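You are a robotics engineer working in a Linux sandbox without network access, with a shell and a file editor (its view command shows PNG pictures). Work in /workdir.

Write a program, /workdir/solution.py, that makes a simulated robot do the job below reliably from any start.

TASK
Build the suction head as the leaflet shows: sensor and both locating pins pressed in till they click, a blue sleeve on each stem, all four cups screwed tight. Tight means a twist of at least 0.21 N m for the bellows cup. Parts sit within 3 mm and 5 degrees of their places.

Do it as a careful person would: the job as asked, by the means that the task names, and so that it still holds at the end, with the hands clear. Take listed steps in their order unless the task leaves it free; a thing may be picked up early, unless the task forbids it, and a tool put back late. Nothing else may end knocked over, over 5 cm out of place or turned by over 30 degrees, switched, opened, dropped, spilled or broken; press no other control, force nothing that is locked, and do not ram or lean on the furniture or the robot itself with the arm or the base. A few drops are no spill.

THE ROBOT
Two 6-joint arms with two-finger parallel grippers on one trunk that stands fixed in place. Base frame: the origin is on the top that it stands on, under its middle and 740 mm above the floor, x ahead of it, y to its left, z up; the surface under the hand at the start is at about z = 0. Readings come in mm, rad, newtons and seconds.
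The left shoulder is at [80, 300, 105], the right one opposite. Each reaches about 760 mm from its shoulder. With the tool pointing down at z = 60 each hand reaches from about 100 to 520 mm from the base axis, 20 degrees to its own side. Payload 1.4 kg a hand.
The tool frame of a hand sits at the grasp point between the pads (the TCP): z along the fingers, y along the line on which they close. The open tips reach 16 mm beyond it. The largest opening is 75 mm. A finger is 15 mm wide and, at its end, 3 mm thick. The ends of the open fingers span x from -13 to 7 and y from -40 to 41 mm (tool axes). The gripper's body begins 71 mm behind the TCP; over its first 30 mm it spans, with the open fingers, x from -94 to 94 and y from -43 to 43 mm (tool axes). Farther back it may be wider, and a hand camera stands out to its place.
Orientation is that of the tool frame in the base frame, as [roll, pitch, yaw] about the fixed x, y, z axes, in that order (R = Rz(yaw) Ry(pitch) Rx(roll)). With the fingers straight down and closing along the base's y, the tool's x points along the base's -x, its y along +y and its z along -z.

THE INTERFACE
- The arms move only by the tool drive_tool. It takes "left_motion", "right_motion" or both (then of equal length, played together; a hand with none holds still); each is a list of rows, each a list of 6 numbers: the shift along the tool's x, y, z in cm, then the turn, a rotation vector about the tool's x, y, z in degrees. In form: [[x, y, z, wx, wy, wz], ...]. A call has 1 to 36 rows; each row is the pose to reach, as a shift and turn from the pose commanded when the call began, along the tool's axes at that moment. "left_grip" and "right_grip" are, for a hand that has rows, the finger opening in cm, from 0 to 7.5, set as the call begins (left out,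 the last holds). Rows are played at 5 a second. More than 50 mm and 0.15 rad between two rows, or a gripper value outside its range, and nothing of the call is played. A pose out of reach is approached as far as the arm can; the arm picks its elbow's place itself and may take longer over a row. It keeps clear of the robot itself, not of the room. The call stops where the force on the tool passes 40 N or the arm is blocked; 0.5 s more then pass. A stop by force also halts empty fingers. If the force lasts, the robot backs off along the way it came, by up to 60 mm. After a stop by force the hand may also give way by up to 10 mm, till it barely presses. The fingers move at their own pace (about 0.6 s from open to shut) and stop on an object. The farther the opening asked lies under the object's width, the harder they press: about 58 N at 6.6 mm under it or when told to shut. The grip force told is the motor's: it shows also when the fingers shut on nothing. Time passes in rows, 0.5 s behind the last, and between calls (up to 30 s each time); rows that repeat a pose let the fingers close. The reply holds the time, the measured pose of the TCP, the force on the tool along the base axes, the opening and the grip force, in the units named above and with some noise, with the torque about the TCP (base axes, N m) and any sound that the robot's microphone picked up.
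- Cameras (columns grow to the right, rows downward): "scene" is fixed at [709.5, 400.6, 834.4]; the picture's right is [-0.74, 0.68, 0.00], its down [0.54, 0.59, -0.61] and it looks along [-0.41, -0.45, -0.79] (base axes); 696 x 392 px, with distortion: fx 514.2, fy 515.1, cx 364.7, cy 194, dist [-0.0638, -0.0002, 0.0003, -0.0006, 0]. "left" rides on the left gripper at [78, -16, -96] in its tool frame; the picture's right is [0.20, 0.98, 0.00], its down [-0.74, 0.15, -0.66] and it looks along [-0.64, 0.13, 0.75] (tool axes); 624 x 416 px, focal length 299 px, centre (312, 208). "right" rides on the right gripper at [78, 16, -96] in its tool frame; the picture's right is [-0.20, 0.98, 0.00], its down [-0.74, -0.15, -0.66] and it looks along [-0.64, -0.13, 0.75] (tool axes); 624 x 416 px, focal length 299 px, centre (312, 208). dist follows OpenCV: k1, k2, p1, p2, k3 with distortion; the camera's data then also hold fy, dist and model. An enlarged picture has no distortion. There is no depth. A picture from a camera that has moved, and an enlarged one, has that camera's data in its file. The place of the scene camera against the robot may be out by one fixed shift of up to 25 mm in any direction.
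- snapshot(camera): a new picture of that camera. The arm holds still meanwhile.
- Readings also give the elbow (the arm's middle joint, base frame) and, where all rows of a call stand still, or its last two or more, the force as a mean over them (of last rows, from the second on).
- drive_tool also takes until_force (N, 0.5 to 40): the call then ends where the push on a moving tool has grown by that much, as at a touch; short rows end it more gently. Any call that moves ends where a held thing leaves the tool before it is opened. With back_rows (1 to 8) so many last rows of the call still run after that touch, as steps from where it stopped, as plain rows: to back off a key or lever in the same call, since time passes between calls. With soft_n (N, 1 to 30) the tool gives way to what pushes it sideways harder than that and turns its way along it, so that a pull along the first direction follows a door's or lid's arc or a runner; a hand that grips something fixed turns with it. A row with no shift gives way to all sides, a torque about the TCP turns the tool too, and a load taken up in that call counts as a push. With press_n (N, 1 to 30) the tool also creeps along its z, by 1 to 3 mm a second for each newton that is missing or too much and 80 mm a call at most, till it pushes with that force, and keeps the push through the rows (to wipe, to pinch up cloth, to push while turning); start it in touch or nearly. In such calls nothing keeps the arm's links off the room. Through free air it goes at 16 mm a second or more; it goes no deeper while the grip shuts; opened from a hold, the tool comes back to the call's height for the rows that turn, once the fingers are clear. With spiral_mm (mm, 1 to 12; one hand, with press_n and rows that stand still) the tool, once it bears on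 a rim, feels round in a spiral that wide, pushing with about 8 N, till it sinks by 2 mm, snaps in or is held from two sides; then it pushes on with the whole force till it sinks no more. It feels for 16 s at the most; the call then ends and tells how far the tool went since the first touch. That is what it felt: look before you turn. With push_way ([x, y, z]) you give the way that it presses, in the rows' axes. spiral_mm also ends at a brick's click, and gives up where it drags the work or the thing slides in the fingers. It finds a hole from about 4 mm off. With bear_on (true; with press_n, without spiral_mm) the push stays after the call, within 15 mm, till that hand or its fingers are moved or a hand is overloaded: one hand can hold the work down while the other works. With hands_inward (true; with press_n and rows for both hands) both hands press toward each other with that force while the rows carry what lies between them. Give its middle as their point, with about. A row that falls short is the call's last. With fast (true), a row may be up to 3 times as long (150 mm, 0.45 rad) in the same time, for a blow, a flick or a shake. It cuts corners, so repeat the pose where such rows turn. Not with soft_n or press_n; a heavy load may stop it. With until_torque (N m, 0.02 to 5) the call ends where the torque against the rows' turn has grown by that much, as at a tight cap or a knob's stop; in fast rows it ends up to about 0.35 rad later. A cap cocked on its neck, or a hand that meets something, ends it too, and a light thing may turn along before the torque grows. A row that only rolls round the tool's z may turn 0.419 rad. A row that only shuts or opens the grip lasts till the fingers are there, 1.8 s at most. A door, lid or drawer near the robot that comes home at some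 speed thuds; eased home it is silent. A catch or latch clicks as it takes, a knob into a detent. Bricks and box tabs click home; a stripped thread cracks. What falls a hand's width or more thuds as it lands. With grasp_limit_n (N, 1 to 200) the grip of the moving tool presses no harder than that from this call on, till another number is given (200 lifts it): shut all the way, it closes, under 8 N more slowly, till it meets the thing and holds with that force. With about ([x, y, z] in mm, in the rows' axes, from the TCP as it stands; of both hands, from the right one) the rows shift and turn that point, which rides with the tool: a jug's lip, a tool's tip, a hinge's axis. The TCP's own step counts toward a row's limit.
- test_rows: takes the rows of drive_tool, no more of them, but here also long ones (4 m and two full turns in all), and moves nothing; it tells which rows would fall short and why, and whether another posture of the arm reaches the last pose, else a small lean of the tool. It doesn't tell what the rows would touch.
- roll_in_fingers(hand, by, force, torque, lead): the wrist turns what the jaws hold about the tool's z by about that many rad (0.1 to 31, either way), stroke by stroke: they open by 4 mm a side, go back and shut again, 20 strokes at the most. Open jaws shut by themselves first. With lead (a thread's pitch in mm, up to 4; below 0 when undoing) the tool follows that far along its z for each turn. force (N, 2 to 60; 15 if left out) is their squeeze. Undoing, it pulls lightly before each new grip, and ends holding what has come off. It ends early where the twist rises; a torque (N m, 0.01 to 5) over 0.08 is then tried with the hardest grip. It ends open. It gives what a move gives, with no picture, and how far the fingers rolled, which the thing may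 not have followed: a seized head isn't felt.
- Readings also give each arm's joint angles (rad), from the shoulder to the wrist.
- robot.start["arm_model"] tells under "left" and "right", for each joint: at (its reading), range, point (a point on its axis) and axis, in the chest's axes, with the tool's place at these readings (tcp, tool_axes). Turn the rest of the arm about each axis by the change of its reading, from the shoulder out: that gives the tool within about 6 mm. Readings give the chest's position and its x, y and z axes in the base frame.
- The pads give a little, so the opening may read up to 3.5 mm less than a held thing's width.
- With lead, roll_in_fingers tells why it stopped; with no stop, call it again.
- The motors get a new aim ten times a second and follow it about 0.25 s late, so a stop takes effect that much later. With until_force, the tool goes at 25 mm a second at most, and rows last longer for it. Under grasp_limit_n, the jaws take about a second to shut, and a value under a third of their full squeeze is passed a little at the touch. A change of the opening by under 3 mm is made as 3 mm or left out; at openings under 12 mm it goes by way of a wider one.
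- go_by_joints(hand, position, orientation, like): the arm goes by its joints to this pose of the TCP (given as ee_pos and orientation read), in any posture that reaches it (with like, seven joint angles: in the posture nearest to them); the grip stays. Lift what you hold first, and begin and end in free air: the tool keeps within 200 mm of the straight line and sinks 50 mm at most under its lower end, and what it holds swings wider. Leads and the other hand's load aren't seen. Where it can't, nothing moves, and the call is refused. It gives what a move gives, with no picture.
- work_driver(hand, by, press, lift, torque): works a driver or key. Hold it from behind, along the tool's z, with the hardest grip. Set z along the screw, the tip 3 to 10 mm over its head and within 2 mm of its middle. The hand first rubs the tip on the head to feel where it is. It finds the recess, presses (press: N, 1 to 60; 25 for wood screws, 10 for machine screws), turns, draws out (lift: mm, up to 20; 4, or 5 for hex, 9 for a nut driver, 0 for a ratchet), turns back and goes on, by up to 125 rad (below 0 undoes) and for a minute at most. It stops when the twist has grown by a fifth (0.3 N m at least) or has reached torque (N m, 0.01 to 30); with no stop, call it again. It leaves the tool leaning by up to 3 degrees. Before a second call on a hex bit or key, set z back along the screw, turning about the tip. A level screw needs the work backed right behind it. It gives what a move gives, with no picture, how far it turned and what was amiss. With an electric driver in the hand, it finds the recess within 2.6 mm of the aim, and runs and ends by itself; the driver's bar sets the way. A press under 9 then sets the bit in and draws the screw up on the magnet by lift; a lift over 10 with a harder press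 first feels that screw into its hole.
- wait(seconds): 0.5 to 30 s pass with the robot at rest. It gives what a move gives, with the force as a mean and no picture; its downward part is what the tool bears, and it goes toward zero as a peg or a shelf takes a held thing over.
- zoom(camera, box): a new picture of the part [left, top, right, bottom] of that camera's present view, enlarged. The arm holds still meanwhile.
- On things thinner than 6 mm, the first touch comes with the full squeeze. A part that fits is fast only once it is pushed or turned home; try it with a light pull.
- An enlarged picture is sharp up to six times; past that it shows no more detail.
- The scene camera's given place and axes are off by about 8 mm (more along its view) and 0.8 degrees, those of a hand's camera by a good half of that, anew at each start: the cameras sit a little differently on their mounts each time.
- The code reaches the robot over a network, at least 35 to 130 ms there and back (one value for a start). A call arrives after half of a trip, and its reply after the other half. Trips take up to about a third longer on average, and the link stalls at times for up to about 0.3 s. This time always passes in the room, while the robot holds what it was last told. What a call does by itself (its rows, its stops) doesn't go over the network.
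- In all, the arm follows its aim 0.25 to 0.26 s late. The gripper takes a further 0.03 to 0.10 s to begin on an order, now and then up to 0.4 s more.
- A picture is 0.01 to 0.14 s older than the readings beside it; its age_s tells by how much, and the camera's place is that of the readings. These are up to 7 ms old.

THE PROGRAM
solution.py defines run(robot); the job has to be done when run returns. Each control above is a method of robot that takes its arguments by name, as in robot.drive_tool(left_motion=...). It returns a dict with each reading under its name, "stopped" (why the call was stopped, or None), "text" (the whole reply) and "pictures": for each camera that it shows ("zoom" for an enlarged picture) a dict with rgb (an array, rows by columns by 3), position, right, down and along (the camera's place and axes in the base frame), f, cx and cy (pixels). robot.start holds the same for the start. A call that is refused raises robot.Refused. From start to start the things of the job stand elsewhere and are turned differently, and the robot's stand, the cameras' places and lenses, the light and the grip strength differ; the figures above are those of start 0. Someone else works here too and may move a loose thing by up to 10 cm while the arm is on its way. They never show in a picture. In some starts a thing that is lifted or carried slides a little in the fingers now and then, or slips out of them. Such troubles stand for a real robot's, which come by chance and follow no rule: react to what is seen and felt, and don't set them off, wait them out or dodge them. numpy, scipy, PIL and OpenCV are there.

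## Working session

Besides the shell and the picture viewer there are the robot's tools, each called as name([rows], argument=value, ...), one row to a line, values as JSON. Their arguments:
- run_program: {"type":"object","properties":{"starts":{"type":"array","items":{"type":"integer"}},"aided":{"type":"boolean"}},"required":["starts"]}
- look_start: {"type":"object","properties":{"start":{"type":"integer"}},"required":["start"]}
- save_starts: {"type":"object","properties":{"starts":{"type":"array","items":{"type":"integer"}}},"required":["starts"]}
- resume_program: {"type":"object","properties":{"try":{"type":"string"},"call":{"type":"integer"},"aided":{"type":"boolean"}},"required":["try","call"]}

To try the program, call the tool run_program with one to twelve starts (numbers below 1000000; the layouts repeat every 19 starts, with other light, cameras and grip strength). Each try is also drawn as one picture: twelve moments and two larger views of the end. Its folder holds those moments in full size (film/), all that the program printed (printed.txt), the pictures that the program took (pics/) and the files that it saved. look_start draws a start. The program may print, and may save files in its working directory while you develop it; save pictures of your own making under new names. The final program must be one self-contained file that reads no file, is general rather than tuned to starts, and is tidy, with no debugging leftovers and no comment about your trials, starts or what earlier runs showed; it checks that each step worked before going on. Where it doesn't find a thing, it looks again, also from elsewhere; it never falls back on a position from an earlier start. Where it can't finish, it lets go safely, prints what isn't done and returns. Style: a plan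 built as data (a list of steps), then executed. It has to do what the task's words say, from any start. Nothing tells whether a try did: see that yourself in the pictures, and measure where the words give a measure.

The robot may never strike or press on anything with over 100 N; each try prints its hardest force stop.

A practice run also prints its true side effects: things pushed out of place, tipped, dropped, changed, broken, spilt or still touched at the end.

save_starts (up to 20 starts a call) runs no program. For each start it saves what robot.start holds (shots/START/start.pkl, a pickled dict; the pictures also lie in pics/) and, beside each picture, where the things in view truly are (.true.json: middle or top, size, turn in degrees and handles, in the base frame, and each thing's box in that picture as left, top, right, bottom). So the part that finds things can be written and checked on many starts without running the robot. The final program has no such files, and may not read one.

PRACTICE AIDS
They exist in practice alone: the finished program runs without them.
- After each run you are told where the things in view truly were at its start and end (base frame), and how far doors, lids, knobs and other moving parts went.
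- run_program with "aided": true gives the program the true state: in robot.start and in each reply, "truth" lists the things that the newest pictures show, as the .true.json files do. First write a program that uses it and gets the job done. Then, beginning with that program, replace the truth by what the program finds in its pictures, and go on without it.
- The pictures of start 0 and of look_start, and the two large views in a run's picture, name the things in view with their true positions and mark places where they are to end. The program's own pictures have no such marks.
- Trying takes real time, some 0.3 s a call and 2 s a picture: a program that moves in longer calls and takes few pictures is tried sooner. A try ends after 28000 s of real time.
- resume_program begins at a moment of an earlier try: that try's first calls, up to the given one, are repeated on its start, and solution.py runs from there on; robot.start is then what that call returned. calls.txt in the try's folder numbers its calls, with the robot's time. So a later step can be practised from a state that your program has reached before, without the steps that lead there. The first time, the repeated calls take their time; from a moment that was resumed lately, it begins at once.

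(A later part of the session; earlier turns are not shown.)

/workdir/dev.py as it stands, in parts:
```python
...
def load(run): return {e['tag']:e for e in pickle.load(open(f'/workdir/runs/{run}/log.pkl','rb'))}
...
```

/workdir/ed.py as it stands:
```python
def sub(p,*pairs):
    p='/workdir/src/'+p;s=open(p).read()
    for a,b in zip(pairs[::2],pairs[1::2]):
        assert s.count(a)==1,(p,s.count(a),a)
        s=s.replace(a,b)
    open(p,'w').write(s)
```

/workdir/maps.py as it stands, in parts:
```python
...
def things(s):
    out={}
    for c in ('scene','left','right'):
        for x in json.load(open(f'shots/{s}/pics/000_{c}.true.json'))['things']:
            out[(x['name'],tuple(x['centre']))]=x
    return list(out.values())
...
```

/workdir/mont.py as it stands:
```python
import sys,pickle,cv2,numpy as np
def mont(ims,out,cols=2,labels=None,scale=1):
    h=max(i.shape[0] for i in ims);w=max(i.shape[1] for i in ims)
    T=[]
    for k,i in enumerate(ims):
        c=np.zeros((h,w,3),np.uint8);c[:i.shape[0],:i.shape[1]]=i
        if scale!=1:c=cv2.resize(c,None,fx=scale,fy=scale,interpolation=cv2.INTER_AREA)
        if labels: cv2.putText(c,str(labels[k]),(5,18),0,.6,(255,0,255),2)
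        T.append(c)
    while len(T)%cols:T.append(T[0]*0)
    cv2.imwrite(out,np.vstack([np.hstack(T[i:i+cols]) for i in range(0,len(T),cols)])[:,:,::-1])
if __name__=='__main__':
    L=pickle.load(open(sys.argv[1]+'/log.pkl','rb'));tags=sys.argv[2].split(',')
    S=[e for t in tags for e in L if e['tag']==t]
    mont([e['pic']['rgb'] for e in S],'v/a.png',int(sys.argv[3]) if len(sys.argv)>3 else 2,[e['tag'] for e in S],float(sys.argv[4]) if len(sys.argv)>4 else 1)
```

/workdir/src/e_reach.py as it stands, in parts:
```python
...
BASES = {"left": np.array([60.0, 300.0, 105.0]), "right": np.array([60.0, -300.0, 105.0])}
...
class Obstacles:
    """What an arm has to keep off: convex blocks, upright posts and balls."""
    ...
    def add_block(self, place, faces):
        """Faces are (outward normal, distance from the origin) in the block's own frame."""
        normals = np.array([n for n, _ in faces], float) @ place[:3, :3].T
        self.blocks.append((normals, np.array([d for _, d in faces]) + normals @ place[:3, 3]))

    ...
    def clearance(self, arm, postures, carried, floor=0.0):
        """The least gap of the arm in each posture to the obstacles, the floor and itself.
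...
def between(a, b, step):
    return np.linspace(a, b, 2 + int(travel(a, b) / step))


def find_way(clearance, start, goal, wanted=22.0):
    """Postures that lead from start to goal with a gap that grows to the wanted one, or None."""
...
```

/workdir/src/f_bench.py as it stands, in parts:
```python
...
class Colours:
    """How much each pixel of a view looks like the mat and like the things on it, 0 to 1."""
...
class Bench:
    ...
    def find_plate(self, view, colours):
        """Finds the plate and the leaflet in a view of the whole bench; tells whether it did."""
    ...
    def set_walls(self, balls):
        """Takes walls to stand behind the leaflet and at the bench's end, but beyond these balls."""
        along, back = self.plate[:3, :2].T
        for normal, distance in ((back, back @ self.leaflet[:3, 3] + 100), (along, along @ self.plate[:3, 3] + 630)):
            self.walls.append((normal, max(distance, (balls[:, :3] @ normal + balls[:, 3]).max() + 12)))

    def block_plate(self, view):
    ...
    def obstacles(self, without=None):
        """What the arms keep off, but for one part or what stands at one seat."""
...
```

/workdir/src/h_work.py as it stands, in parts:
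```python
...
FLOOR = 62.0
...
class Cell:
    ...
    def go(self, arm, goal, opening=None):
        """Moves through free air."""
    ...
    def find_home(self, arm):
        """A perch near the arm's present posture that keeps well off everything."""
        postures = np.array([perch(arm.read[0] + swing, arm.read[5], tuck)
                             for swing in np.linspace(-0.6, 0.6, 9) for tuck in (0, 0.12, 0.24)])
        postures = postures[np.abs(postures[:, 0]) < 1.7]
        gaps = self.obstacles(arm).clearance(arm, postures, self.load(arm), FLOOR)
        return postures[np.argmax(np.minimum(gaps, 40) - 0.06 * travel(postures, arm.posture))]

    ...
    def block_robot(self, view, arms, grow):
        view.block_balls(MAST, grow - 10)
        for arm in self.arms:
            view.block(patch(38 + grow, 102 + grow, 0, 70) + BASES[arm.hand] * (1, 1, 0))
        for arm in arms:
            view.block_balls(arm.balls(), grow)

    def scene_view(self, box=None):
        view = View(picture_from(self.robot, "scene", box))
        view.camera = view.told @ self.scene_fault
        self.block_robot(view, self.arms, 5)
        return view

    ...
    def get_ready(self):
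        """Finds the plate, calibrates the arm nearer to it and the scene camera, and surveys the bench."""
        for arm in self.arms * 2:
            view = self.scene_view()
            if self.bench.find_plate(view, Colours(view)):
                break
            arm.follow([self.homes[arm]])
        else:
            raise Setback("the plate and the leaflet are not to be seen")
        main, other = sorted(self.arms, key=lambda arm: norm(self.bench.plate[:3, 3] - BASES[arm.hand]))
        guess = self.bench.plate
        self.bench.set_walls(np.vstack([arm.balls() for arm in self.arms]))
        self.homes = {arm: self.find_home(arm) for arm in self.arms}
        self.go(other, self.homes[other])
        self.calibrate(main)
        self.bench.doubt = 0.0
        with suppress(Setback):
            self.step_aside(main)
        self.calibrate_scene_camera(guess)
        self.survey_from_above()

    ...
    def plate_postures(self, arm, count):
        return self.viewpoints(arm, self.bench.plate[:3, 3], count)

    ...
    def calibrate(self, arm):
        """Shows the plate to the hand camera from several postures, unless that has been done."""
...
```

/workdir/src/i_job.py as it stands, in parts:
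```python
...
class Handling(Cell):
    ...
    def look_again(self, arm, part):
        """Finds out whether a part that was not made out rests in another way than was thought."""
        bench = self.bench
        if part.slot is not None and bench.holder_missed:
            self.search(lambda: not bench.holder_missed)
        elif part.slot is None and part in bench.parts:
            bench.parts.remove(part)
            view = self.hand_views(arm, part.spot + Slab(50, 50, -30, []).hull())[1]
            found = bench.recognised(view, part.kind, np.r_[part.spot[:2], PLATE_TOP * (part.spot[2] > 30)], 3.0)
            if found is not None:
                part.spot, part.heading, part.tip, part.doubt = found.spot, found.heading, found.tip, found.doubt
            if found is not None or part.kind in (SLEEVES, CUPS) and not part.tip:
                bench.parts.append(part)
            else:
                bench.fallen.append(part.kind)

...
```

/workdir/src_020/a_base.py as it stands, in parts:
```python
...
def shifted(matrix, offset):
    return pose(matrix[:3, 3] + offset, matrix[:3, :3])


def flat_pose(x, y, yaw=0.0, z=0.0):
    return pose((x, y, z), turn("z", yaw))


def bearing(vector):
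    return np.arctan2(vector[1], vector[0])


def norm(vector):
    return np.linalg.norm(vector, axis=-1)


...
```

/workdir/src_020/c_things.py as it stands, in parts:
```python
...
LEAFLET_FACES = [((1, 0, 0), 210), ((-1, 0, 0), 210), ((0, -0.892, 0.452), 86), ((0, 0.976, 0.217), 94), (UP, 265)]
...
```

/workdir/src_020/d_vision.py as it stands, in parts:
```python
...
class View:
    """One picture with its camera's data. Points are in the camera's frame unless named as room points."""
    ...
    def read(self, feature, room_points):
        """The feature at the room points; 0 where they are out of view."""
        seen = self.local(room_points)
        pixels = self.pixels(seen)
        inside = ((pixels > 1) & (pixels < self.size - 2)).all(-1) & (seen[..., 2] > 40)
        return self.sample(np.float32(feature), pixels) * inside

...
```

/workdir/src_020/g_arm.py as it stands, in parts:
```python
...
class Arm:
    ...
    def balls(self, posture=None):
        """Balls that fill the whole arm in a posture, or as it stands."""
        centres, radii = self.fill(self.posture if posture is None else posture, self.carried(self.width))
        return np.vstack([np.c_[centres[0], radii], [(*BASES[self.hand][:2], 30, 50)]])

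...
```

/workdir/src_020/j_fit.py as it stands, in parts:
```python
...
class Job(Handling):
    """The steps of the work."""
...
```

```bash
cd /workdir && cat src/j_fit.py src/k_run.py; cat devtail.py dv.py q14.py
```

```text
# ---------------------------------------------------------------- fitting parts

PITCH = 1.25
TWIST = 0.47
ATTEMPTS = 10


class Job(Handling):
    """The steps of the work."""

    def seat_of(self, step, height=0.0, plate=None):
        """The pose of a part whose foot is on the step's seat, so high over the plate."""
        return (self.bench.plate if plate is None else plate) @ pose((*step.seat, height))

    def measure_at_seat(self, arm, step):
        """The pose of the seat's mouth; what the hand holds is measured afresh in the same pictures."""
        points = apply(self.seat_of(step), patch(10, 10, 0, 20))
        views = self.hand_views(arm, np.vstack([points, apply(arm.tool @ arm.grip, step.kind.shape.hull())]))
        if arm.held and not self.sight_grip(arm, views):
            raise Setback(f"the {step.kind.name} is not made out in the fingers")
        return self.seat_of(step, step.kind.mouth, self.sight_plate(arm, views))

    def height_on_seat(self, arm, step, expected):
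        """How high over the plate the hand camera shows the foot of the step's part, or None."""
        def tried(height):
            place = self.seat_of(step, height, plate)
            shape = Group([(kind.shape, np.eye(4))], self.bench.screens(place, ()))
            fit = find_edges(views[::-1], shape, lambda x: inverse(views[0].camera) @ place @ pose(x), np.zeros(3),
                             np.array([0.5, 0.5, 3]), grid(0, 0, (2.5, 0.5)), (3, 2, 1.5), keep=1)
            log('  on seat', height, fit.x, fit.share, fit.count, show=(views, shape, fit) if height == expected else None)  #DEV
            return fit.share * (fit.count > 30), height + fit.x[2]

        kind = step.kind
        views = self.hand_views(arm, np.vstack([apply(self.seat_of(step, height), kind.shape.hull())
                                                for height in (kind.home, kind.mouth)]))
        plate = self.sight_plate(arm, views)
        share, height = tried(expected)
        if share < 0.7:
            share, height = max(tried(height) for height in np.arange(kind.home, kind.mouth + 1, 4))
        return height if share > 0.5 else None

    def inspect(self, step):
        """Looks whether the step's part is on its seat, from elsewhere too if need be; returns its height or None."""
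        arm, built = self.busy, self.bench.built
        for posture in [None] + self.plate_postures(arm, 4):
            if posture is not None:
                self.go(arm, posture, OPEN)
            expected = built.pop(step.key)
            height = self.height_on_seat(arm, step, expected)
            built[step.key] = expected if height is None else max(height, step.kind.home)
            if height is not None:
                return height
        del built[step.key]
        self.look_for_fallen(step.kind)
        return None

    def check(self, step):
        height = self.inspect(step)
        log('checked', step.kind.name, height and height - step.kind.home)  #DEV
        if height is None or height > step.kind.home + 2:
            raise Setback(f"the {step.kind.name} is not home on its seat")
        self.bench.built[step.key] = step.kind.home

    def line_up(self, arm, step, offset):
        """Brings the held part to just over its seat, offset along the heading; returns the seat's mouth."""
        cost, heading, _ = self.best_heading(arm, step, arm.grip)
        if cost == np.inf:
            raise Setback(f"the {step.kind.name} cannot be fitted as it is held")
        self.go(arm, self.seat_path(arm, step, arm.grip, heading)[-1])
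        for attempt in range(6):
            mouth = shifted(self.measure_at_seat(arm, step), turn("z", heading)[:, 0] * offset)
            foot = inverse(mouth) @ arm.tool @ arm.grip
            log('  foot', foot[:3, 3], foot[:2, 2] / DEG)  #DEV
            if 0 < foot[2, 3] < HOVER + 3 and norm(foot[:2, 3]) < 0.4 + 0.12 * attempt and norm(foot[:2, 2]) < 1.2 * DEG:
                break
            arm.ease_onto(self.tool_at(arm, mouth, heading, -HOVER))
        return mouth

    def tool_at(self, arm, mouth, heading, depth):
        """The tool's pose when it holds a part at this heading and so deep in the seat."""
        return mouth @ flat_pose(0, 0, heading - bearing(mouth[:, 0]), -depth) @ inverse(arm.grip)

    def enter(self, step):
        """Fetches a part and lowers it until its foot is in the seat; returns the arm and the seat's mouth."""
        arm = self.fetch(step)
        for offset in (0, 0, 1.2, -1.2, 0, 2.4, -2.4):
            mouth = self.line_up(arm, step, offset)
            arm.heard = ""
            self.lower(arm, mouth, 5.0, force=1.0)
            if self.depth(arm, mouth) > 2.5:
                return arm, mouth
            log('! missed', step.kind.name)  #DEV
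            self.withdraw(arm, mouth)
        raise Setback(f"the {step.kind.name} does not enter its seat")

    def come_round(self, step):
        """Lowers open fingers round the part on the step's seat.

        Returns the arm, the seat's mouth, the hand's heading and how far the hand can turn from it.
        """
        kind = step.kind
        ways = [(self.best_heading(arm, step, grip_for(kind, lean), 4), arm, lean) for arm in self.arms for lean in LEANS]
        (cost, heading, span), arm, lean = min(ways, key=lambda w: w[0][0] + 10 * abs(w[2]) + 4 * (not w[1].sightings))
        if cost == np.inf:
            raise Setback(f"no hand can get round the {kind.name} on its seat")
        self.calibrate(arm)
        arm.grip, arm.heard = grip_for(kind, lean), ""
        self.go(arm, self.seat_path(arm, step, arm.grip, heading)[-1], kind.width + PLAY)
        mouth = self.measure_at_seat(arm, step)
        arm.ease_onto(self.tool_at(arm, mouth, heading, -HOVER - 6))
        arm.ease_onto(self.tool_at(arm, mouth, heading, kind.mouth - self.bench.built[step.key]))
        return arm, mouth, heading, span

    def grip_on_seat(self, arm, step):
        arm.set_fingers(0)
        if not arm.holds(step.kind):
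            raise Setback(f"the fingers did not close on the {step.kind.name}")

    def hold_in_seat(self, step):
        """Gets a part into its seat, or takes hold of the one that is there; returns the arm and the seat's mouth."""
        if step.key not in self.bench.built:
            return self.enter(step)
        arm, mouth, _, _ = self.come_round(step)
        self.grip_on_seat(arm, step)
        return arm, mouth

    def withdraw(self, arm, mouth):
        self.lower(arm, mouth, -8.0)
        arm.relax()

    def leave(self, arm, step, mouth):
        """Lets go of the part on its seat and lifts the fingers off it."""
        kind = step.kind
        self.bench.built[step.key] = np.clip(kind.mouth - self.depth(arm, mouth), kind.home, kind.mouth)
        self.let_go(arm, kind)
        self.rise(arm, kind.shape.height - kind.hold + 12)

    def press_in(self, step):
        """Presses a part into its hole, harder and harder, until it clicks."""
        arm, mouth = self.hold_in_seat(step)
        for force in (2, 6, 10, 15, 20, 25, 30, 35):
            self.lower(arm, mouth, -step.kind.home, force)
            if "snap" in arm.heard or "click" in arm.heard:
                break
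        else:
            if arm.held and self.depth(arm, mouth) < -step.kind.home - 1:
                self.withdraw(arm, mouth)
                raise Setback(f"the {step.kind.name} does not click")
        self.leave(arm, step, mouth)
        self.check(step)

    def slide_on(self, step):
        """Slides a sleeve down its stem to the plate."""
        if self.bench.built.get(step.key, np.inf) > step.kind.home + 2:
            arm, mouth = self.hold_in_seat(step)
            self.lower(arm, mouth, step.kind.mouth - 3)
            for force in (1, 3, 6):
                self.lower(arm, mouth, step.kind.mouth, force)
                if self.depth(arm, mouth) > step.kind.mouth - 1.5:
                    break
            if arm.held and self.depth(arm, mouth) < 6:
                self.withdraw(arm, mouth)
                raise Setback("the sleeve does not go down its stem")
            self.leave(arm, step, mouth)
        self.check(step)

    def screw_on(self, step):
        """Sets a cup on its stem with a first turn, takes it anew and screws it tight."""
        if step.key not in self.bench.built:
            arm, mouth = self.enter(step)
            _, heading, span = self.best_heading(arm, step, arm.grip)
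            if span:
                self.stroke(arm, mouth, heading - span)
            self.leave(arm, step, mouth)
        self.tighten(step)
        self.check(step)

    def angle_to(self, arm, heading):
        """How far the hand has to turn inward to get to the heading."""
        return wrapped(bearing((arm.tool @ arm.grip)[:, 0]) - heading - 1.2) + 1.2

    def stroke(self, arm, mouth, last):
        """Turns the cup in until the hand has the last heading; tells whether the twist rose before that."""
        angle, depth = self.angle_to(arm, last), self.depth(arm, mouth)
        path = [arm.reach(self.tool_at(arm, mouth, last + angle - turned, depth + PITCH * turned / (2 * np.pi)))
                for turned in np.linspace(0, angle, 2 + int(abs(angle) / 0.16))[1:]]
        try:
            arm.follow(path, push=arm.lead_for(arm.grip[:3, 3], -2 * UP), until_torque=0.35)
        except Stop as stop:
            log('  stop', str(stop)[20:60], self.angle_to(arm, last) / DEG, arm.torque)  #DEV
            if "torque" not in str(stop):
                raise
            return True
        log('  stroke', angle / DEG, (inverse(mouth) @ arm.tool @ arm.grip)[:3, 3], arm.force, arm.torque, arm.width)  #DEV
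        return False

    def snug(self, arm, mouth, last, idle):
        """Turns on in small steps; tells whether the twist got to its mark over the idle one."""
        depth, before = self.depth(arm, mouth), 0.0
        for left in np.arange(self.angle_to(arm, last) - 4 * DEG, -4 * DEG, -4 * DEG)[:8]:
            arm.follow([arm.reach(self.tool_at(arm, mouth, last + left, depth))], push=np.zeros(6))
            twist = arm.torque[2] - idle
            log('  snug', left / DEG, self.angle_to(arm, last) / DEG, twist, arm.force, arm.heard)  #DEV
            if twist > TWIST and before > 0.6 * TWIST:
                return True
            before = twist
        return False

    def tighten(self, step):
        """Screws the cup that stands on its stem home, stroke by stroke, and twists it tight."""
        arm, mouth, first, span = self.come_round(step)
        depth, idle = CUPS.mouth - self.bench.built[step.key], [0.05]
        for count in range(int(6 * 2 * np.pi / span)):
            self.grip_on_seat(arm, step)
            if self.stroke(arm, mouth, first - span):
                if self.snug(arm, mouth, first - span, np.clip(np.median(idle), 0, 0.2)):
                    log('tight', round(np.degrees((count + 1) * span - self.angle_to(arm, first - span))), 'lean', round(lean_of(arm.grip) / DEG), 'idle', np.median(idle))  #DEV
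                    return self.leave(arm, step, mouth)
            else:
                idle.append(arm.torque[2])
            turned = span - self.angle_to(arm, first - span)
            depth = min(depth + PITCH * turned / (2 * np.pi), CUPS.mouth - CUPS.home)
            self.let_go(arm, CUPS)
            arm.follow([arm.reach(self.tool_at(arm, mouth, first - angle, depth))
                        for angle in np.linspace(turned, 0, 12)[1:]])
        raise Setback("the cup does not get tight")

    # -- going on after a setback

    def get_free(self, step):
        """Leaves a part that is in its seat there, opens fingers that carry nothing, and lifts the hand.

        Tells whether a part has been lost on the way.
        """
        arm, lost = self.busy, False
        arm.relax()
        if arm.held:
            foot = (inverse(self.seat_of(step, step.kind.mouth)) @ arm.tool @ arm.grip)[:3, 3]
            lost = arm.is_empty and norm(foot[:2]) > 12
            log('lost' if arm.is_empty else '  held', arm.width, foot, arm.heard)  #DEV
            if lost:
                arm.held = None
            elif arm.is_empty or norm(foot[:2]) < 4 and foot[2] < -2.5:
                self.leave(arm, step, self.seat_of(step, step.kind.mouth))
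        if not arm.held and arm.opening == 0:
            self.let_go(arm, step.kind)
        self.rise(arm, 20)
        return lost

    def recover(self, step, attempt):
        """Frees the hand and finds out what has become of the step's part; a stubborn one is taken anew."""
        if self.busy is None:
            return
        if self.get_free(step):
            self.look_for_fallen(step.kind)
        elif step.key in self.bench.built:
            self.inspect(step)
        elif self.busy.held and attempt % 3 == 0:
            self.set_down(self.busy)

    def carry_out(self, step):
        """Does the step, beginning anew after each setback; the last setback is passed on."""
        for attempt in range(ATTEMPTS):
            try:
                if attempt:
                    self.recover(step, attempt)
                return step.action(self, step)
            except (Setback, self.robot.Refused) as setback:
                log('SETBACK', step.kind and step.kind.name, step.seat, setback)  #DEV
                if attempt == ATTEMPTS - 1:
                    raise

    def finish(self, unfinished=None):
        """Sets down what is still held from an unfinished step and takes the hand out of the way."""
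        if self.busy is not None:
            if unfinished:
                self.get_free(unfinished)
            if self.busy.held:
                self.set_down(self.busy)
            self.go(self.busy, self.homes[self.busy], OPEN)

    def prepare(self, step):
        """Begins with a fresh look at the bench."""
        self.bench, self.scene_fault = Bench(), np.eye(4)
        for arm in self.arms:
            arm.forget_calibration()
        self.get_ready()
        log('plate', self.bench.plate[:3, 3], bearing(self.bench.plate[:, 0]) / DEG, len(self.bench.parts))  #DEV


# ---------------------------------------------------------------- the plan

@dataclass(frozen=True)
class Step:
    """What to do, with which kind of part, and where on the plate."""
    words: str
    action: object
    kind: Kind = None
    seat: tuple = None

    @property
    def key(self):
        return self.kind, self.seat


PLAN = ([Step("find the plate and the parts", Job.prepare),
         Step("press the sensor in", Job.press_in, SENSORS, (0, 0))]
        + [Step(f"press locating pin {n} in", Job.press_in, PINS, seat) for n, seat in enumerate(PIN_PLACES, 1)]
        + [Step(f"slide sleeve {n} on", Job.slide_on, SLEEVES, seat) for n, seat in enumerate(STEM_PLACES, 1)]
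        + [Step(f"screw cup {n} tight", Job.screw_on, CUPS, seat) for n, seat in enumerate(STEM_PLACES, 1)])


def run(robot):
    job, undone = Job(robot), list(PLAN)
    try:
        while undone:
            job.carry_out(undone[0])
            undone.pop(0)
    except (Setback, robot.Refused) as setback:
        print(f"Stopped: {setback}. Not done: {', '.join(step.words for step in undone)}.")
    for _ in range(3):
        try:
            job.finish(*undone[:1])
            break
        except (Setback, robot.Refused) as setback:
            print(f"The hand is not clear yet: {setback}.")
    if not undone:
        print("The suction head is built.")

import time,pickle,traceback
np.set_printoptions(precision=2, suppress=True, linewidth=200)
DUMP={};LOG=[];SHOWN=[0];QUIET=[False];CALLS=[0]
def log(*a,show=None):
    s=' '.join(f'{x:.2f}' if isinstance(x,(float,np.floating)) else str(x) for x in a)
    if show is not None:
        views,shape,fit=show;SHOWN[0]+=1;s+=f' #{SHOWN[0]}';ims=[]
        for v in views:
            im=cv2.resize((255*(v.rgb/255.)**.7).astype(np.uint8),None,fx=1.5,fy=1.5,interpolation=cv2.INTER_CUBIC)
            P,T=shape.edges(inverse(fit.place)[:3,3]);px,n,ok=v.outline(fit.place,P,T)
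            for u,k in zip((px+.5)*1.5-.5,ok):
                if abs(u).max()<5000: cv2.circle(im,(int(u[0]*16),int(u[1]*16)),8,(0,255,0) if k else (255,0,0),-1,cv2.LINE_AA,4)
            ims.append(im)
        cv2.imwrite(f'f{SHOWN[0]:03}.jpg',np.hstack(ims)[...,::-1],[1,85])
    LOG.append(f'[{CALLS[0]}] '+s)
    if not QUIET[0] or s.startswith(('SETBACK','lost','!')): print(s[:150])
class Spy:
    def __init__(s,r): s.r=r;s.start=r.start;s.Refused=r.Refused;s.rec=[]
    def __getattr__(s,n):
        def f(**k):
            CALLS[0]+=1;o=getattr(s.r,n)(**k);s.rec.append((n,k,o));return o
        return f
def spied(main):
    def run(robot):
        spy=Spy(robot);t0=time.process_time()
        try: main(spy)
        except Exception: print(traceback.format_exc()[-900:]);LOG.append(traceback.format_exc())
        print('cpu',round(time.process_time()-t0),'calls',CALLS[0])
        open('log.txt','w').write('\n'.join(LOG));pickle.dump((robot.start,spy.rec),open('rec.pkl','wb'));pickle.dump(DUMP,open('dump.pkl','wb'))
    return run
run=spied(run)
QUIET[0]=True
from dev import *
from maps import things
import types
for s in range(38):
    d=pickle.load(open(f'shots/{s}/start.pkl','rb'));J=Job(types.SimpleNamespace(start=d));B=J.bench
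    v=View(d['pictures']['scene']);J.block_robot(v,J.arms,5);C=Colours(v);ok=B.find_plate(v,C);B.set_walls(np.vstack([a.balls() for a in J.arms]))
    hs=[];e=[t for t in things(s)+things((s+19)%38) if t['name']=='leaflet']
    for a in J.arms:
        h=J.find_home(a);ob=J.obstacles(a);ld=J.load(a);way=None
        for w in (22,10): way=way or find_way(lambda q:ob.clearance(a,q,ld,FLOOR),a.posture,h,w)
        true=''
        if e and way:
            o=Obstacles();o.add_block(flat_pose(*e[0]['centre'][:2],bearing(B.leaflet[:,0])),LEAFLET_FACES);g=o.clearance(a,np.vstack([between(p,q,8) for p,q in zip(way,way[1:])]),ld,-99);true=f'true {g[0]:.0f}>{g.min():.0f}'
        hs.append((round(ob.clearance(a,a.posture,ld,FLOOR)[0]),round(ob.clearance(a,h,ld,FLOOR)[0]),round(float(h[0]-a.read[0]),2),round(float(h[1]),2),way and len(way),true))
    print(s,[h for h in hs if h[0]<30 or h[4]!=2],round(B.walls[0][1]-B.walls[0][0]@B.leaflet[:3,3]))
```

```bash
cd /workdir && timeout 550 python q14.py; cat q13.py; cat maps.py
```

```text
0 [(28, 52, 0.0, -0.1, 2, 'true 52>52')] 100
1 [] 100
2 [(12, 31, 0.0, -0.34, 3, 'true 52>38')] 141
3 [(-22, 52, 0.0, -0.1, 2, 'true 11>11')] 168
4 [(7, 52, 0.0, -0.1, 2, 'true 45>45')] 100
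5 [(-12, 37, 0.0, -0.22, 2, 'true 28>28')] 117
6 [(23, 46, -0.6, -0.1, 3, 'true 52>52'), (20, 52, 0.0, -0.1, 2, 'true 52>52')] 100
7 [(-9, 37, 0.0, -0.34, 3, 'true 1>1')] 168
8 [(-22, 52, 0.0, -0.34, 2, 'true 22>22')] 101
9 [(26, 52, -0.15, -0.1, 2, 'true 52>52')] 100
10 [(19, 40, -0.3, -0.22, 2, 'true 52>52')] 100
11 [(12, 52, -0.15, -0.1, 2, 'true 52>52')] 161
12 [] 100
13 [(12, 31, 0.15, -0.34, 3, 'true 35>35')] 211
14 [(-8, 44, -0.3, -0.22, 3, 'true 2>-3'), (18, 52, 0.0, -0.1, 2, 'true 52>52')] 110
15 [(20, 43, -0.6, -0.1, 4, 'true 52>48')] 100
16 [(-30, 30, 0.15, -0.34, 2, 'true -8>-8')] 198
17 [] 100
18 [(12, 52, 0.0, -0.1, 2, 'true 52>52')] 100
19 [(28, 52, 0.0, -0.1, 2, 'true 52>52')] 100
20 [] 100
21 [(12, 36, -0.6, -0.1, 3, 'true 52>52')] 125
22 [(-1, 52, 0.0, -0.1, 2, 'true 9>9')] 158
23 [(20, 52, 0.0, -0.1, 2, 'true 46>46')] 100
24 [(15, 47, 0.0, -0.22, 2, 'true 31>31')] 100
25 [(12, 50, -0.6, -0.1, 4, 'true 52>46'), (20, 52, 0.0, -0.1, 2, 'true 52>52')] 105
26 [(-21, 37, 0.0, -0.34, 3, 'true 1>1')] 134
27 [(1, 51, -0.3, -0.22, 3, 'true 27>27')] 111
28 [(12, 52, -0.15, -0.1, 2, 'true 52>52')] 117
29 [(22, 42, 0.0, -0.34, 3, 'true 52>52')] 100
30 [(12, 52, -0.15, -0.1, 2, 'true 52>52')] 147
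31 [] 100
32 [(-3, 20, 0.15, -0.34, 3, 'true 35>35')] 201
33 [(-42, 51, -0.6, -0.1, 3, 'true 2>-11'), (18, 52, 0.0, -0.1, 2, 'true 52>52')] 100
34 [(21, 52, -0.6, -0.1, 3, 'true 52>48')] 100
35 [(-54, 33, -0.6, -0.22, 4, 'true -7>-11')] 176
36 [] 100
37 [(12, 52, 0.0, -0.1, 2, 'true 52>52'), (19, 33, 0.15, -0.1, 2, 'true 52>52')] 100
from dev import *
run=sys.argv[1];L=flat_pose(float(sys.argv[2]),float(sys.argv[3]),float(sys.argv[4])*DEG)
st,rec=pickle.load(open(f'runs/{run}/rec.pkl','rb'))
ob=Obstacles();ob.add_block(L,LEAFLET_FACES)
C={h:tp(st,h) for h in BASES};out=[]
for i,(n,k,o) in enumerate(rec,1):
    if n!='drive_tool':continue
    for h in BASES:
        if h+'_motion' in k:
            r=np.array(k[h+'_motion']);P=[C[h]@small_pose(x*np.repeat([10,DEG],3)) for x in r];C[h]=P[-1] if not o['stopped'] else tp(o,h)
            q=[posture_of(h,p) for p in P];q=np.array([a for a in q if a is not None])
            c,R=arm_balls(h,q,hand_balls(h,o[h+'_width']));d=ob.distance(c)-R;j=np.unravel_index(d.argmin(),d.shape)
            out.append((round(d.min(),1),i,h,int(j[0]),len(q),int(j[1])-len(R),apply(inverse(L),c[j]).round(),o[h+'_contact_force']))
for e in sorted(out,key=lambda e:e[0])[:8]:print(*e)
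print([e[:3] for e in out[:8]])
import pickle,json,numpy as np,cv2
def things(s):
    out={}
    for c in ('scene','left','right'):
        for x in json.load(open(f'shots/{s}/pics/000_{c}.true.json'))['things']:
            out[(x['name'],tuple(x['centre']))]=x
    return list(out.values())
def back(p,uv,z):
    K=np.array([[p['f'],0,p['cx']],[0,p.get('fy',p['f']),p['cy']],[0,0,1]])
    n=cv2.undistortPoints(np.array(uv,float).reshape(-1,1,2),K,np.array(p.get('dist',np.zeros(5)),float)).reshape(-1,2)
    d=n[:,:1]*p['right']+n[:,1:]*p['down']+p['along']
    return p['position']+d*((z-p['position'][2])/d[:,2:])
if __name__=='__main__':
  ims=[]
  for s in range(19):
    d=pickle.load(open(f'shots/{s}/start.pkl','rb'))
    im=np.full((400,400,3),255,np.uint8)
    sc=0.3
    P=lambda x,y:(int(200-y*sc),int(330-x*sc))
    for sy in (300,-300):
        cv2.circle(im,P(60,sy),12,(0,0,0),-1); cv2.circle(im,P(60,sy),int(500*sc),(200,200,200),1)
    cv2.circle(im,P(0,0),10,(90,90,90),-1)
    for x in things(s):
        c=x['centre'];n=x['name']
        if n in('leaflet','pin holder'):
            a=np.radians(x['yaw']);R=np.array([[np.cos(a),-np.sin(a)],[np.sin(a),np.cos(a)]])
            pts=[P(*(c[:2]+R@np.array([i*x['size'][0]/2,j*x['size'][1]/2]))) for i,j in((1,1),(1,-1),(-1,-1),(-1,1))]
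            cv2.polylines(im,[np.array(pts)],True,(0,128,0),1)
        else:
            col={'spacer sleeve':(255,0,0),'bellows cup':(0,0,0),'locating pin':(128,128,128),'part sensor':(0,100,255)}[n]
            cv2.circle(im,P(*c[:2]),int(x['size'][0]/2*sc)+1,col,-1)
    p=d['pictures']['scene'];h=cv2.cvtColor(p['rgb'],cv2.COLOR_RGB2HSV)
    m=((h[...,0]>12)&(h[...,0]<28)&(h[...,1]>170)&(h[...,2]>120)).astype(np.uint8)
    n,l,st,_=cv2.connectedComponentsWithStats(m);k=1+np.argmax(st[1:,4])
    w=back(p,np.argwhere(l==k)[:,::-1],60)
    r=cv2.minAreaRect(w[:,:2].astype(np.float32));print(s,np.round(r[0]),np.round(r[1]),round(r[2]),len(things(s)))
    cv2.polylines(im,[np.array([P(*q) for q in cv2.boxPoints(r)])],True,(0,180,255),2)
    for hnd in('left','right'):
        cv2.drawMarker(im,P(*d[hnd+'_ee_pos'][:2]),(0,0,255))
    cv2.putText(im,str(s),(10,30),0,1,(0,0,255),2);cv2.rectangle(im,(0,0),(399,399),(0,0,0))
    ims.append(im)
  ims.append(ims[0]*0)
  cv2.imwrite('v/maps.png',np.vstack([np.hstack(ims[i:i+5]) for i in range(0,20,5)]))
```

```bash
cd /workdir && cat dev.py ed.py && cat > q15.py <<'EOF'
from dev import *
from maps import things
import types
rng=np.random.default_rng(0)
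for s in range(38):
    d=pickle.load(open(f'shots/{s}/start.pkl','rb'));J=Job(types.SimpleNamespace(start=d));B=J.bench
    v=View(d['pictures']['scene']);J.block_robot(v,J.arms,5);C=Colours(v);ok=B.find_plate(v,C);B.set_walls(np.vstack([a.balls() for a in J.arms]))
    e=[t for t in things(s)+things((s+19)%38) if t['name']=='leaflet']
    main,other=sorted(J.arms,key=lambda arm: norm(B.plate[:3,3]-BASES[arm.hand]))
    o=Obstacles();o.add_block(flat_pose(*e[0]['centre'][:2],bearing(B.leaflet[:,0])),LEAFLET_FACES)
    a=main;ob=J.obstacles(a);ld=J.load(a);way=None;P=J.plate_postures(a,12)
    for h in P:
        for w in (22,10): way=way or find_way(lambda q:ob.clearance(a,q,ld,FLOOR),a.posture,h,w)
        if way:break
    g=o.clearance(a,np.vstack([between(p,q,8) for p,q in zip(way,way[1:])]),ld,-99)
    print(s,main.hand,'idle-plate',round(norm((other.tool-B.plate)[:2,3])),'err',(B.leaflet[:2,3]-e[0]['centre'][:2]).round(),'main',round(ob.clearance(a,a.posture,ld,FLOOR)[0]),len(way),len(P),f'true {g[0]:.0f}>{g.min():.0f}')
EOF
timeout 550 python q15.py
```

```text
import glob,pickle,json,sys
for f in sorted(glob.glob('/workdir/src/*.py')): exec(compile(open(f).read(),f,'exec'),globals())
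from mont import mont
DUMP={}
def log(*a,show=None): pass
np.set_printoptions(precision=2, suppress=True, linewidth=200)
def load(run): return {e['tag']:e for e in pickle.load(open(f'/workdir/runs/{run}/log.pkl','rb'))}
def overlay(view,items,sc=2,gamma=.7,crop=None):
    im=cv2.resize((255*(view.rgb/255.)**gamma).astype(np.uint8),None,fx=sc,fy=sc,interpolation=cv2.INTER_CUBIC);allp=[]
    for shape,place in items:
        P,T=shape.edges(inverse(place)[:3,3]);px,n,ok=view.outline(place,P,T);allp.append(px[ok])
        for u,k in zip((px+.5)*sc-.5,ok):
            if abs(u).max()<5000: cv2.circle(im,(int(u[0]*16),int(u[1]*16)),10,(0,255,0) if k else (255,0,0),-1,cv2.LINE_AA,4)
    if crop:
        a=np.vstack(allp);c=((a.min(0)+a.max(0))/2*sc).astype(int) if len(a) else np.array([0,0]);im=cv2.getRectSubPix(im,(crop,crop),(float(c[0]),float(c[1])))
    return im
def tp(r,h): return pose(r[h+'_ee_pos'],Rotation.from_euler('xyz',r[h+'_orientation']).as_matrix())
def block(v,M,w):
    for hl in Fingers(w).hulls(): v.block(apply(v.camera@inverse(M),hl),2*v.f/299)
def dimfit(items,D,make,free,iters=4,sc=.7):
    # items: dicts views, place_of, x, prior, spread, shows ; make(D)->shape ; finite differences need equal point counts, so use curve distance
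    from scipy.spatial import cKDTree
    D=np.array(D,float);free=list(free)
    for it in range(iters):
        H=np.zeros((len(free),)*2);g=np.zeros(len(free));shares=[]
        for I in items:
            mk=I.get('make',make)
            f=fit_edges(I['views'],mk(D),I['place_of'],I['x'],I['prior'],I['spread'],(4,3,2) if it<2 else (2.5,2),I.get('shows'));I['x']=f.x;I['fit']=f;shares.append(f.share)
            eye=inverse(f.place)[:3,3];P,T=mk(D).edges(eye)
            if I.get('shows'): k=I['shows'](apply(f.place,P));P,T=P[k],T[k]
            dP=[]
            for j in free:
                D2=D.copy();D2[j]+=1e-3;Q,_=mk(D2).edges(eye);d,i=cKDTree(Q).query(P);dP.append(np.where(d[:,None]<.01,(Q[i]-P)/1e-3,0))
            A=[];b=[];w=[]
            for v in I['views']:
                px,n,ok=v.outline(f.place,P,T)
                if not ok.any():continue
                gap,st=v.nearest_edges(px[ok],n[ok],(4 if it<2 else 2)*(1.5 if v.f>400 else 1))
                Jx=np.einsum('ni,nik->nk',n[ok],jacobian(lambda y:v.pixels(apply(I['place_of'](y),P[ok])),f.x)[1])
                Jd=np.stack([((v.pixels(apply(f.place,P[ok]+1e-3*d[ok]))-px[ok])*n[ok]).sum(1)/1e-3 for d in dP],1)
                A.append(np.c_[Jd,Jx]);b.append(gap);w.append(st**2/(st**2+9)/(1+(gap/(sc*(3 if it<2 else 1.3)))**2)**2/.36)
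            A,b,w=np.vstack(A),np.concatenate(b),np.concatenate(w);n=len(free)
            HH=A.T@(w[:,None]*A);gg=A.T@(w*b);S=np.diag(1/np.square(I['spread']));HH[n:,n:]+=S;gg[n:]+=S@(I['prior']-f.x)
            K=HH[:n,n:]@np.linalg.inv(HH[n:,n:]);H+=HH[:n,:n]-K@HH[n:,:n];g+=gg[:n]-K@gg[n:]
        D[free]+=np.linalg.solve(H+np.eye(len(free)),g)
    print('dims',D,'sd',np.sqrt(np.diag(np.linalg.inv(H+np.eye(len(free))))),'shares',np.round(shares,2));return D
def sub(p,*pairs):
    p='/workdir/src/'+p;s=open(p).read()
    for a,b in zip(pairs[::2],pairs[1::2]):
        assert s.count(a)==1,(p,s.count(a),a)
        s=s.replace(a,b)
    open(p,'w').write(s)
0 right idle-plate 383 err [ -9. -23.] main 30 2 12 true 36>36Traceback (most recent call last):
  File "/workdir/q15.py", line 10, in <module>
    o=Obstacles();o.add_block(flat_pose(*e[0]['centre'][:2],bearing(B.leaflet[:,0])),LEAFLET_FACES)
                                         ~^^^
IndexError: list index out of range
```

```bash
cd /workdir && sed -i "s/    main,other=sorted/    if not e: continue\n    main,other=sorted/" q15.py && timeout 570 python q15.py
```

```text
0 right idle-plate 383 err [ -9. -23.] main 30 2 12 true 36>36
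2 right idle-plate 462 err [  3. -20.] main 38 2 12 true 52>52
3 left idle-plate 297 err [ 2. -9.] main 39 3 12 true 52>52
4 left idle-plate 421 err [-14.   7.] main 7 2 12 true 45>45
5 right idle-plate 436 err [-2. 18.] main 37 2 12 true 52>52
6 right idle-plate 421 err [ 1. 21.] main 20 2 12 true 52>52
7 right idle-plate 465 err [ -3. -24.] main 37 2 12 true 52>52
8 right idle-plate 415 err [-9. 28.] main 37 2 12 true 52>52
9 right idle-plate 412 err [21. 27.] main 37 3 12 true 52>52
10 right idle-plate 457 err [ 13. -17.] main 37 2 12 true 52>52
11 right idle-plate 460 err [ 10. -23.] main 38 2 12 true 52>52
13 right idle-plate 450 err [  8. -11.] main 47 2 12 true 52>52
14 right idle-plate 450 err [ 26. -12.] main 18 3 12 true 52>52
15 right idle-plate 431 err [-8. 12.] main 37 2 12 true 52>52
16 right idle-plate 444 err [-3. -6.] main 38 2 12 true 52>52
17 right idle-plate 547 err [-14. -11.] main 38 2 12 true 52>52
18 left idle-plate 518 err [32.  9.] main 12 2 12 true 52>52
19 right idle-plate 390 err [ 11. -32.] main 37 2 12 true 37>37
21 right idle-plate 421 err [-9. 15.] main 38 2 12 true 52>52
22 left idle-plate 296 err [33. -3.] main 40 3 12 true 52>52
23 left idle-plate 404 err [ -1. -20.] main 20 2 12 true 46>46
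24 right idle-plate 436 err [35. 20.] main 37 2 12 true 52>52
25 right idle-plate 429 err [-5. 16.] main 20 2 12 true 52>52
26 right idle-plate 450 err [12. -2.] main 37 2 12 true 52>52
27 right idle-plate 454 err [-3. -3.] main 37 2 12 true 52>52
28 right idle-plate 456 err [  3. -14.] main 37 2 12 true 52>52
29 right idle-plate 435 err [0. 0.] main 37 2 12 true 52>52
30 right idle-plate 462 err [ 17. -11.] main 38 2 12 true 52>52
32 right idle-plate 425 err [-9. 21.] main 47 2 12 true 52>52
33 right idle-plate 427 err [-9. 25.] main 18 2 12 true 52>52
34 right idle-plate 416 err [ 1. 15.] main 37 2 12 true 52>52
35 right idle-plate 417 err [-7. 29.] main 38 2 12 true 52>52
36 right idle-plate 548 err [  7. -14.] main 38 2 12 true 52>52
37 left idle-plate 549 err [26. 27.] main 12 2 12 true 52>52
```

```bash
cd /workdir && python - <<'EOF'
from ed import sub
sub('h_work.py','''        main, other = sorted(self.arms, key=lambda arm: norm(self.bench.plate[:3, 3] - BASES[arm.hand]))
        guess = self.bench.plate
        self.bench.set_walls(np.vstack([arm.balls() for arm in self.arms]))
        self.homes = {arm: self.find_home(arm) for arm in self.arms}
        self.go(other, self.homes[other])
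        self.calibrate(main)
        self.bench.doubt = 0.0
''','''        main, other = sorted(self.arms, key=lambda arm: norm(bench.plate[:3, 3] - BASES[arm.hand]))
        guess, filled = bench.plate, np.vstack([arm.balls() for arm in self.arms])
        bench.set_walls(filled)
        self.homes = {arm: self.find_home(arm) for arm in self.arms}
        if norm((other.tool - guess)[:2, 3]) < 250:
            self.go(other, self.homes[other])
        self.calibrate(main)
        bench.leaflet, bench.doubt = shifted(bench.leaflet, (bench.plate - guess)[:3, 3]), 8.0
        bench.set_walls(filled)
        self.homes[other] = self.find_home(other)
        self.go(other, self.homes[other])
        bench.doubt = 0.0
''','''        for arm in self.arms * 2:
            view = self.scene_view()
            if self.bench.find_plate(''','''        bench = self.bench
        for arm in self.arms * 2:
            view = self.scene_view()
            if bench.find_plate(''')
sub('f_bench.py','''        for normal, distance in ((back, back @ self.leaflet[:3, 3] + 100), (along, along @ self.plate[:3, 3] + 630)):
            self.walls.append((normal, max(distance, (balls[:, :3] @ normal + balls[:, 3]).max() + 12)))
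''','''        nearest = [(back, back @ self.leaflet[:3, 3] + 100), (along, along @ self.plate[:3, 3] + 630)]
        self.walls = [(way, max(far, (balls[:, :3] @ way + balls[:, 3]).max() + 12)) for way, far in nearest]
''')
EOF
cat > q14.py <<'EOF'
from dev import *
from maps import things
import types
rng=np.random.default_rng(0)
for s in (3,5,7,8,13,14,16,22,26,27,32,33,35):
  d=pickle.load(open(f'shots/{s}/start.pkl','rb'));J=Job(types.SimpleNamespace(start=d));B=J.bench
  v=View(d['pictures']['scene']);J.block_robot(v,J.arms,5);C=Colours(v);ok=B.find_plate(v,C)
  e=[t for t in things(s)+things((s+19)%38) if t['name']=='leaflet'];L=flat_pose(*e[0]['centre'][:2],bearing(B.leaflet[:,0]));hs=[]
  main,a=sorted(J.arms,key=lambda arm: norm(B.plate[:3,3]-BASES[arm.hand]))
  for k in range(4):
    B.leaflet=shifted(L,np.r_[rng.normal(size=2)*6,0]);B.doubt=8;B.set_walls(np.vstack([a.balls() for a in J.arms]))
    h=J.find_home(a);ob=J.obstacles(a);ld=J.load(a);way=None
    for w in (22,10): way=way or find_way(lambda q:ob.clearance(a,q,ld,FLOOR),a.posture,h,w)
    true=''
    if way:
        o=Obstacles();o.add_block(L,LEAFLET_FACES);g=o.clearance(a,np.vstack([between(p,q,8) for p,q in zip(way,way[1:])]),ld,-99);true=f'{g[0]:.0f}>{g.min():.0f}>{g[-1]:.0f}'
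    hs.append((round(ob.clearance(a,a.posture,ld,FLOOR)[0]),round(float(h[0]-a.read[0]),2),way and len(way),true))
  print(s,hs)
EOF
timeout 570 python q14.py
```

```text
3 [(-2, 0.0, 2, '11>11>52'), (1, 0.0, 2, '11>11>52'), (-2, 0.0, 2, '11>11>52'), (7, 0.0, 2, '11>11>52')]
5 [(12, -0.15, 2, '28>28>52'), (12, -0.15, 2, '28>28>52'), (12, -0.15, 3, '28>28>52'), (12, -0.15, 2, '28>28>52')]
7 [(-12, 0.0, 2, '1>1>52'), (-15, 0.0, 3, '1>1>52'), (-18, 0.0, 3, '1>1>52'), (-15, 0.0, 2, '1>1>52')]
8 [(12, -0.3, 3, '22>22>52'), (10, -0.15, 2, '22>22>52'), (7, -0.3, 3, '22>22>52'), (6, -0.15, 2, '22>22>52')]
13 [(12, 0.15, 3, '35>35>52'), (12, 0.15, 3, '35>35>52'), (12, 0.15, 3, '35>35>52'), (12, 0.15, 3, '35>35>52')]
14 [(-17, 0.0, 2, '2>-0>52'), (-18, -0.3, 2, '2>-3>52'), (-11, -0.3, 3, '2>0>52'), (-18, -0.3, 2, '2>-3>52')]
16 [(-21, -0.6, 4, '-8>-9>48'), (-13, 0.0, 2, '-8>-8>46'), (-24, -0.6, 4, '-8>-8>51'), (-26, -0.3, 3, '-8>-8>52')]
22 [(1, 0.0, 2, '9>9>52'), (-5, 0.0, 3, '9>9>52'), (-10, 0.0, 2, '9>9>52'), (0, 0.0, 2, '9>9>52')]
26 [(-11, 0.0, 2, '1>1>52'), (-14, 0.0, 3, '1>1>52'), (-3, 0.0, 3, '1>1>52'), (-15, 0.0, 2, '1>1>52')]
27 [(12, -0.3, 3, '27>26>52'), (12, -0.3, 2, '27>19>52'), (7, -0.15, 2, '27>27>52'), (5, -0.3, 3, '27>27>52')]
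32 [(12, 0.0, 2, '35>31>40'), (12, 0.0, 2, '35>29>39'), (12, 0.15, 3, '35>35>52'), (12, 0.15, 3, '35>35>52')]
33 [(-16, 0.0, 2, '2>-0>52'), (-17, 0.0, 2, '2>-0>52'), (-6, -0.3, 3, '2>2>52'), (-17, -0.3, 2, '2>-3>52')]
35 [(-17, 0.0, 2, '-7>-7>46'), (-18, 0.0, 2, '-7>-7>46'), (-24, -0.6, 4, '-7>-7>48'), (-15, 0.0, 2, '-7>-7>46')]
```

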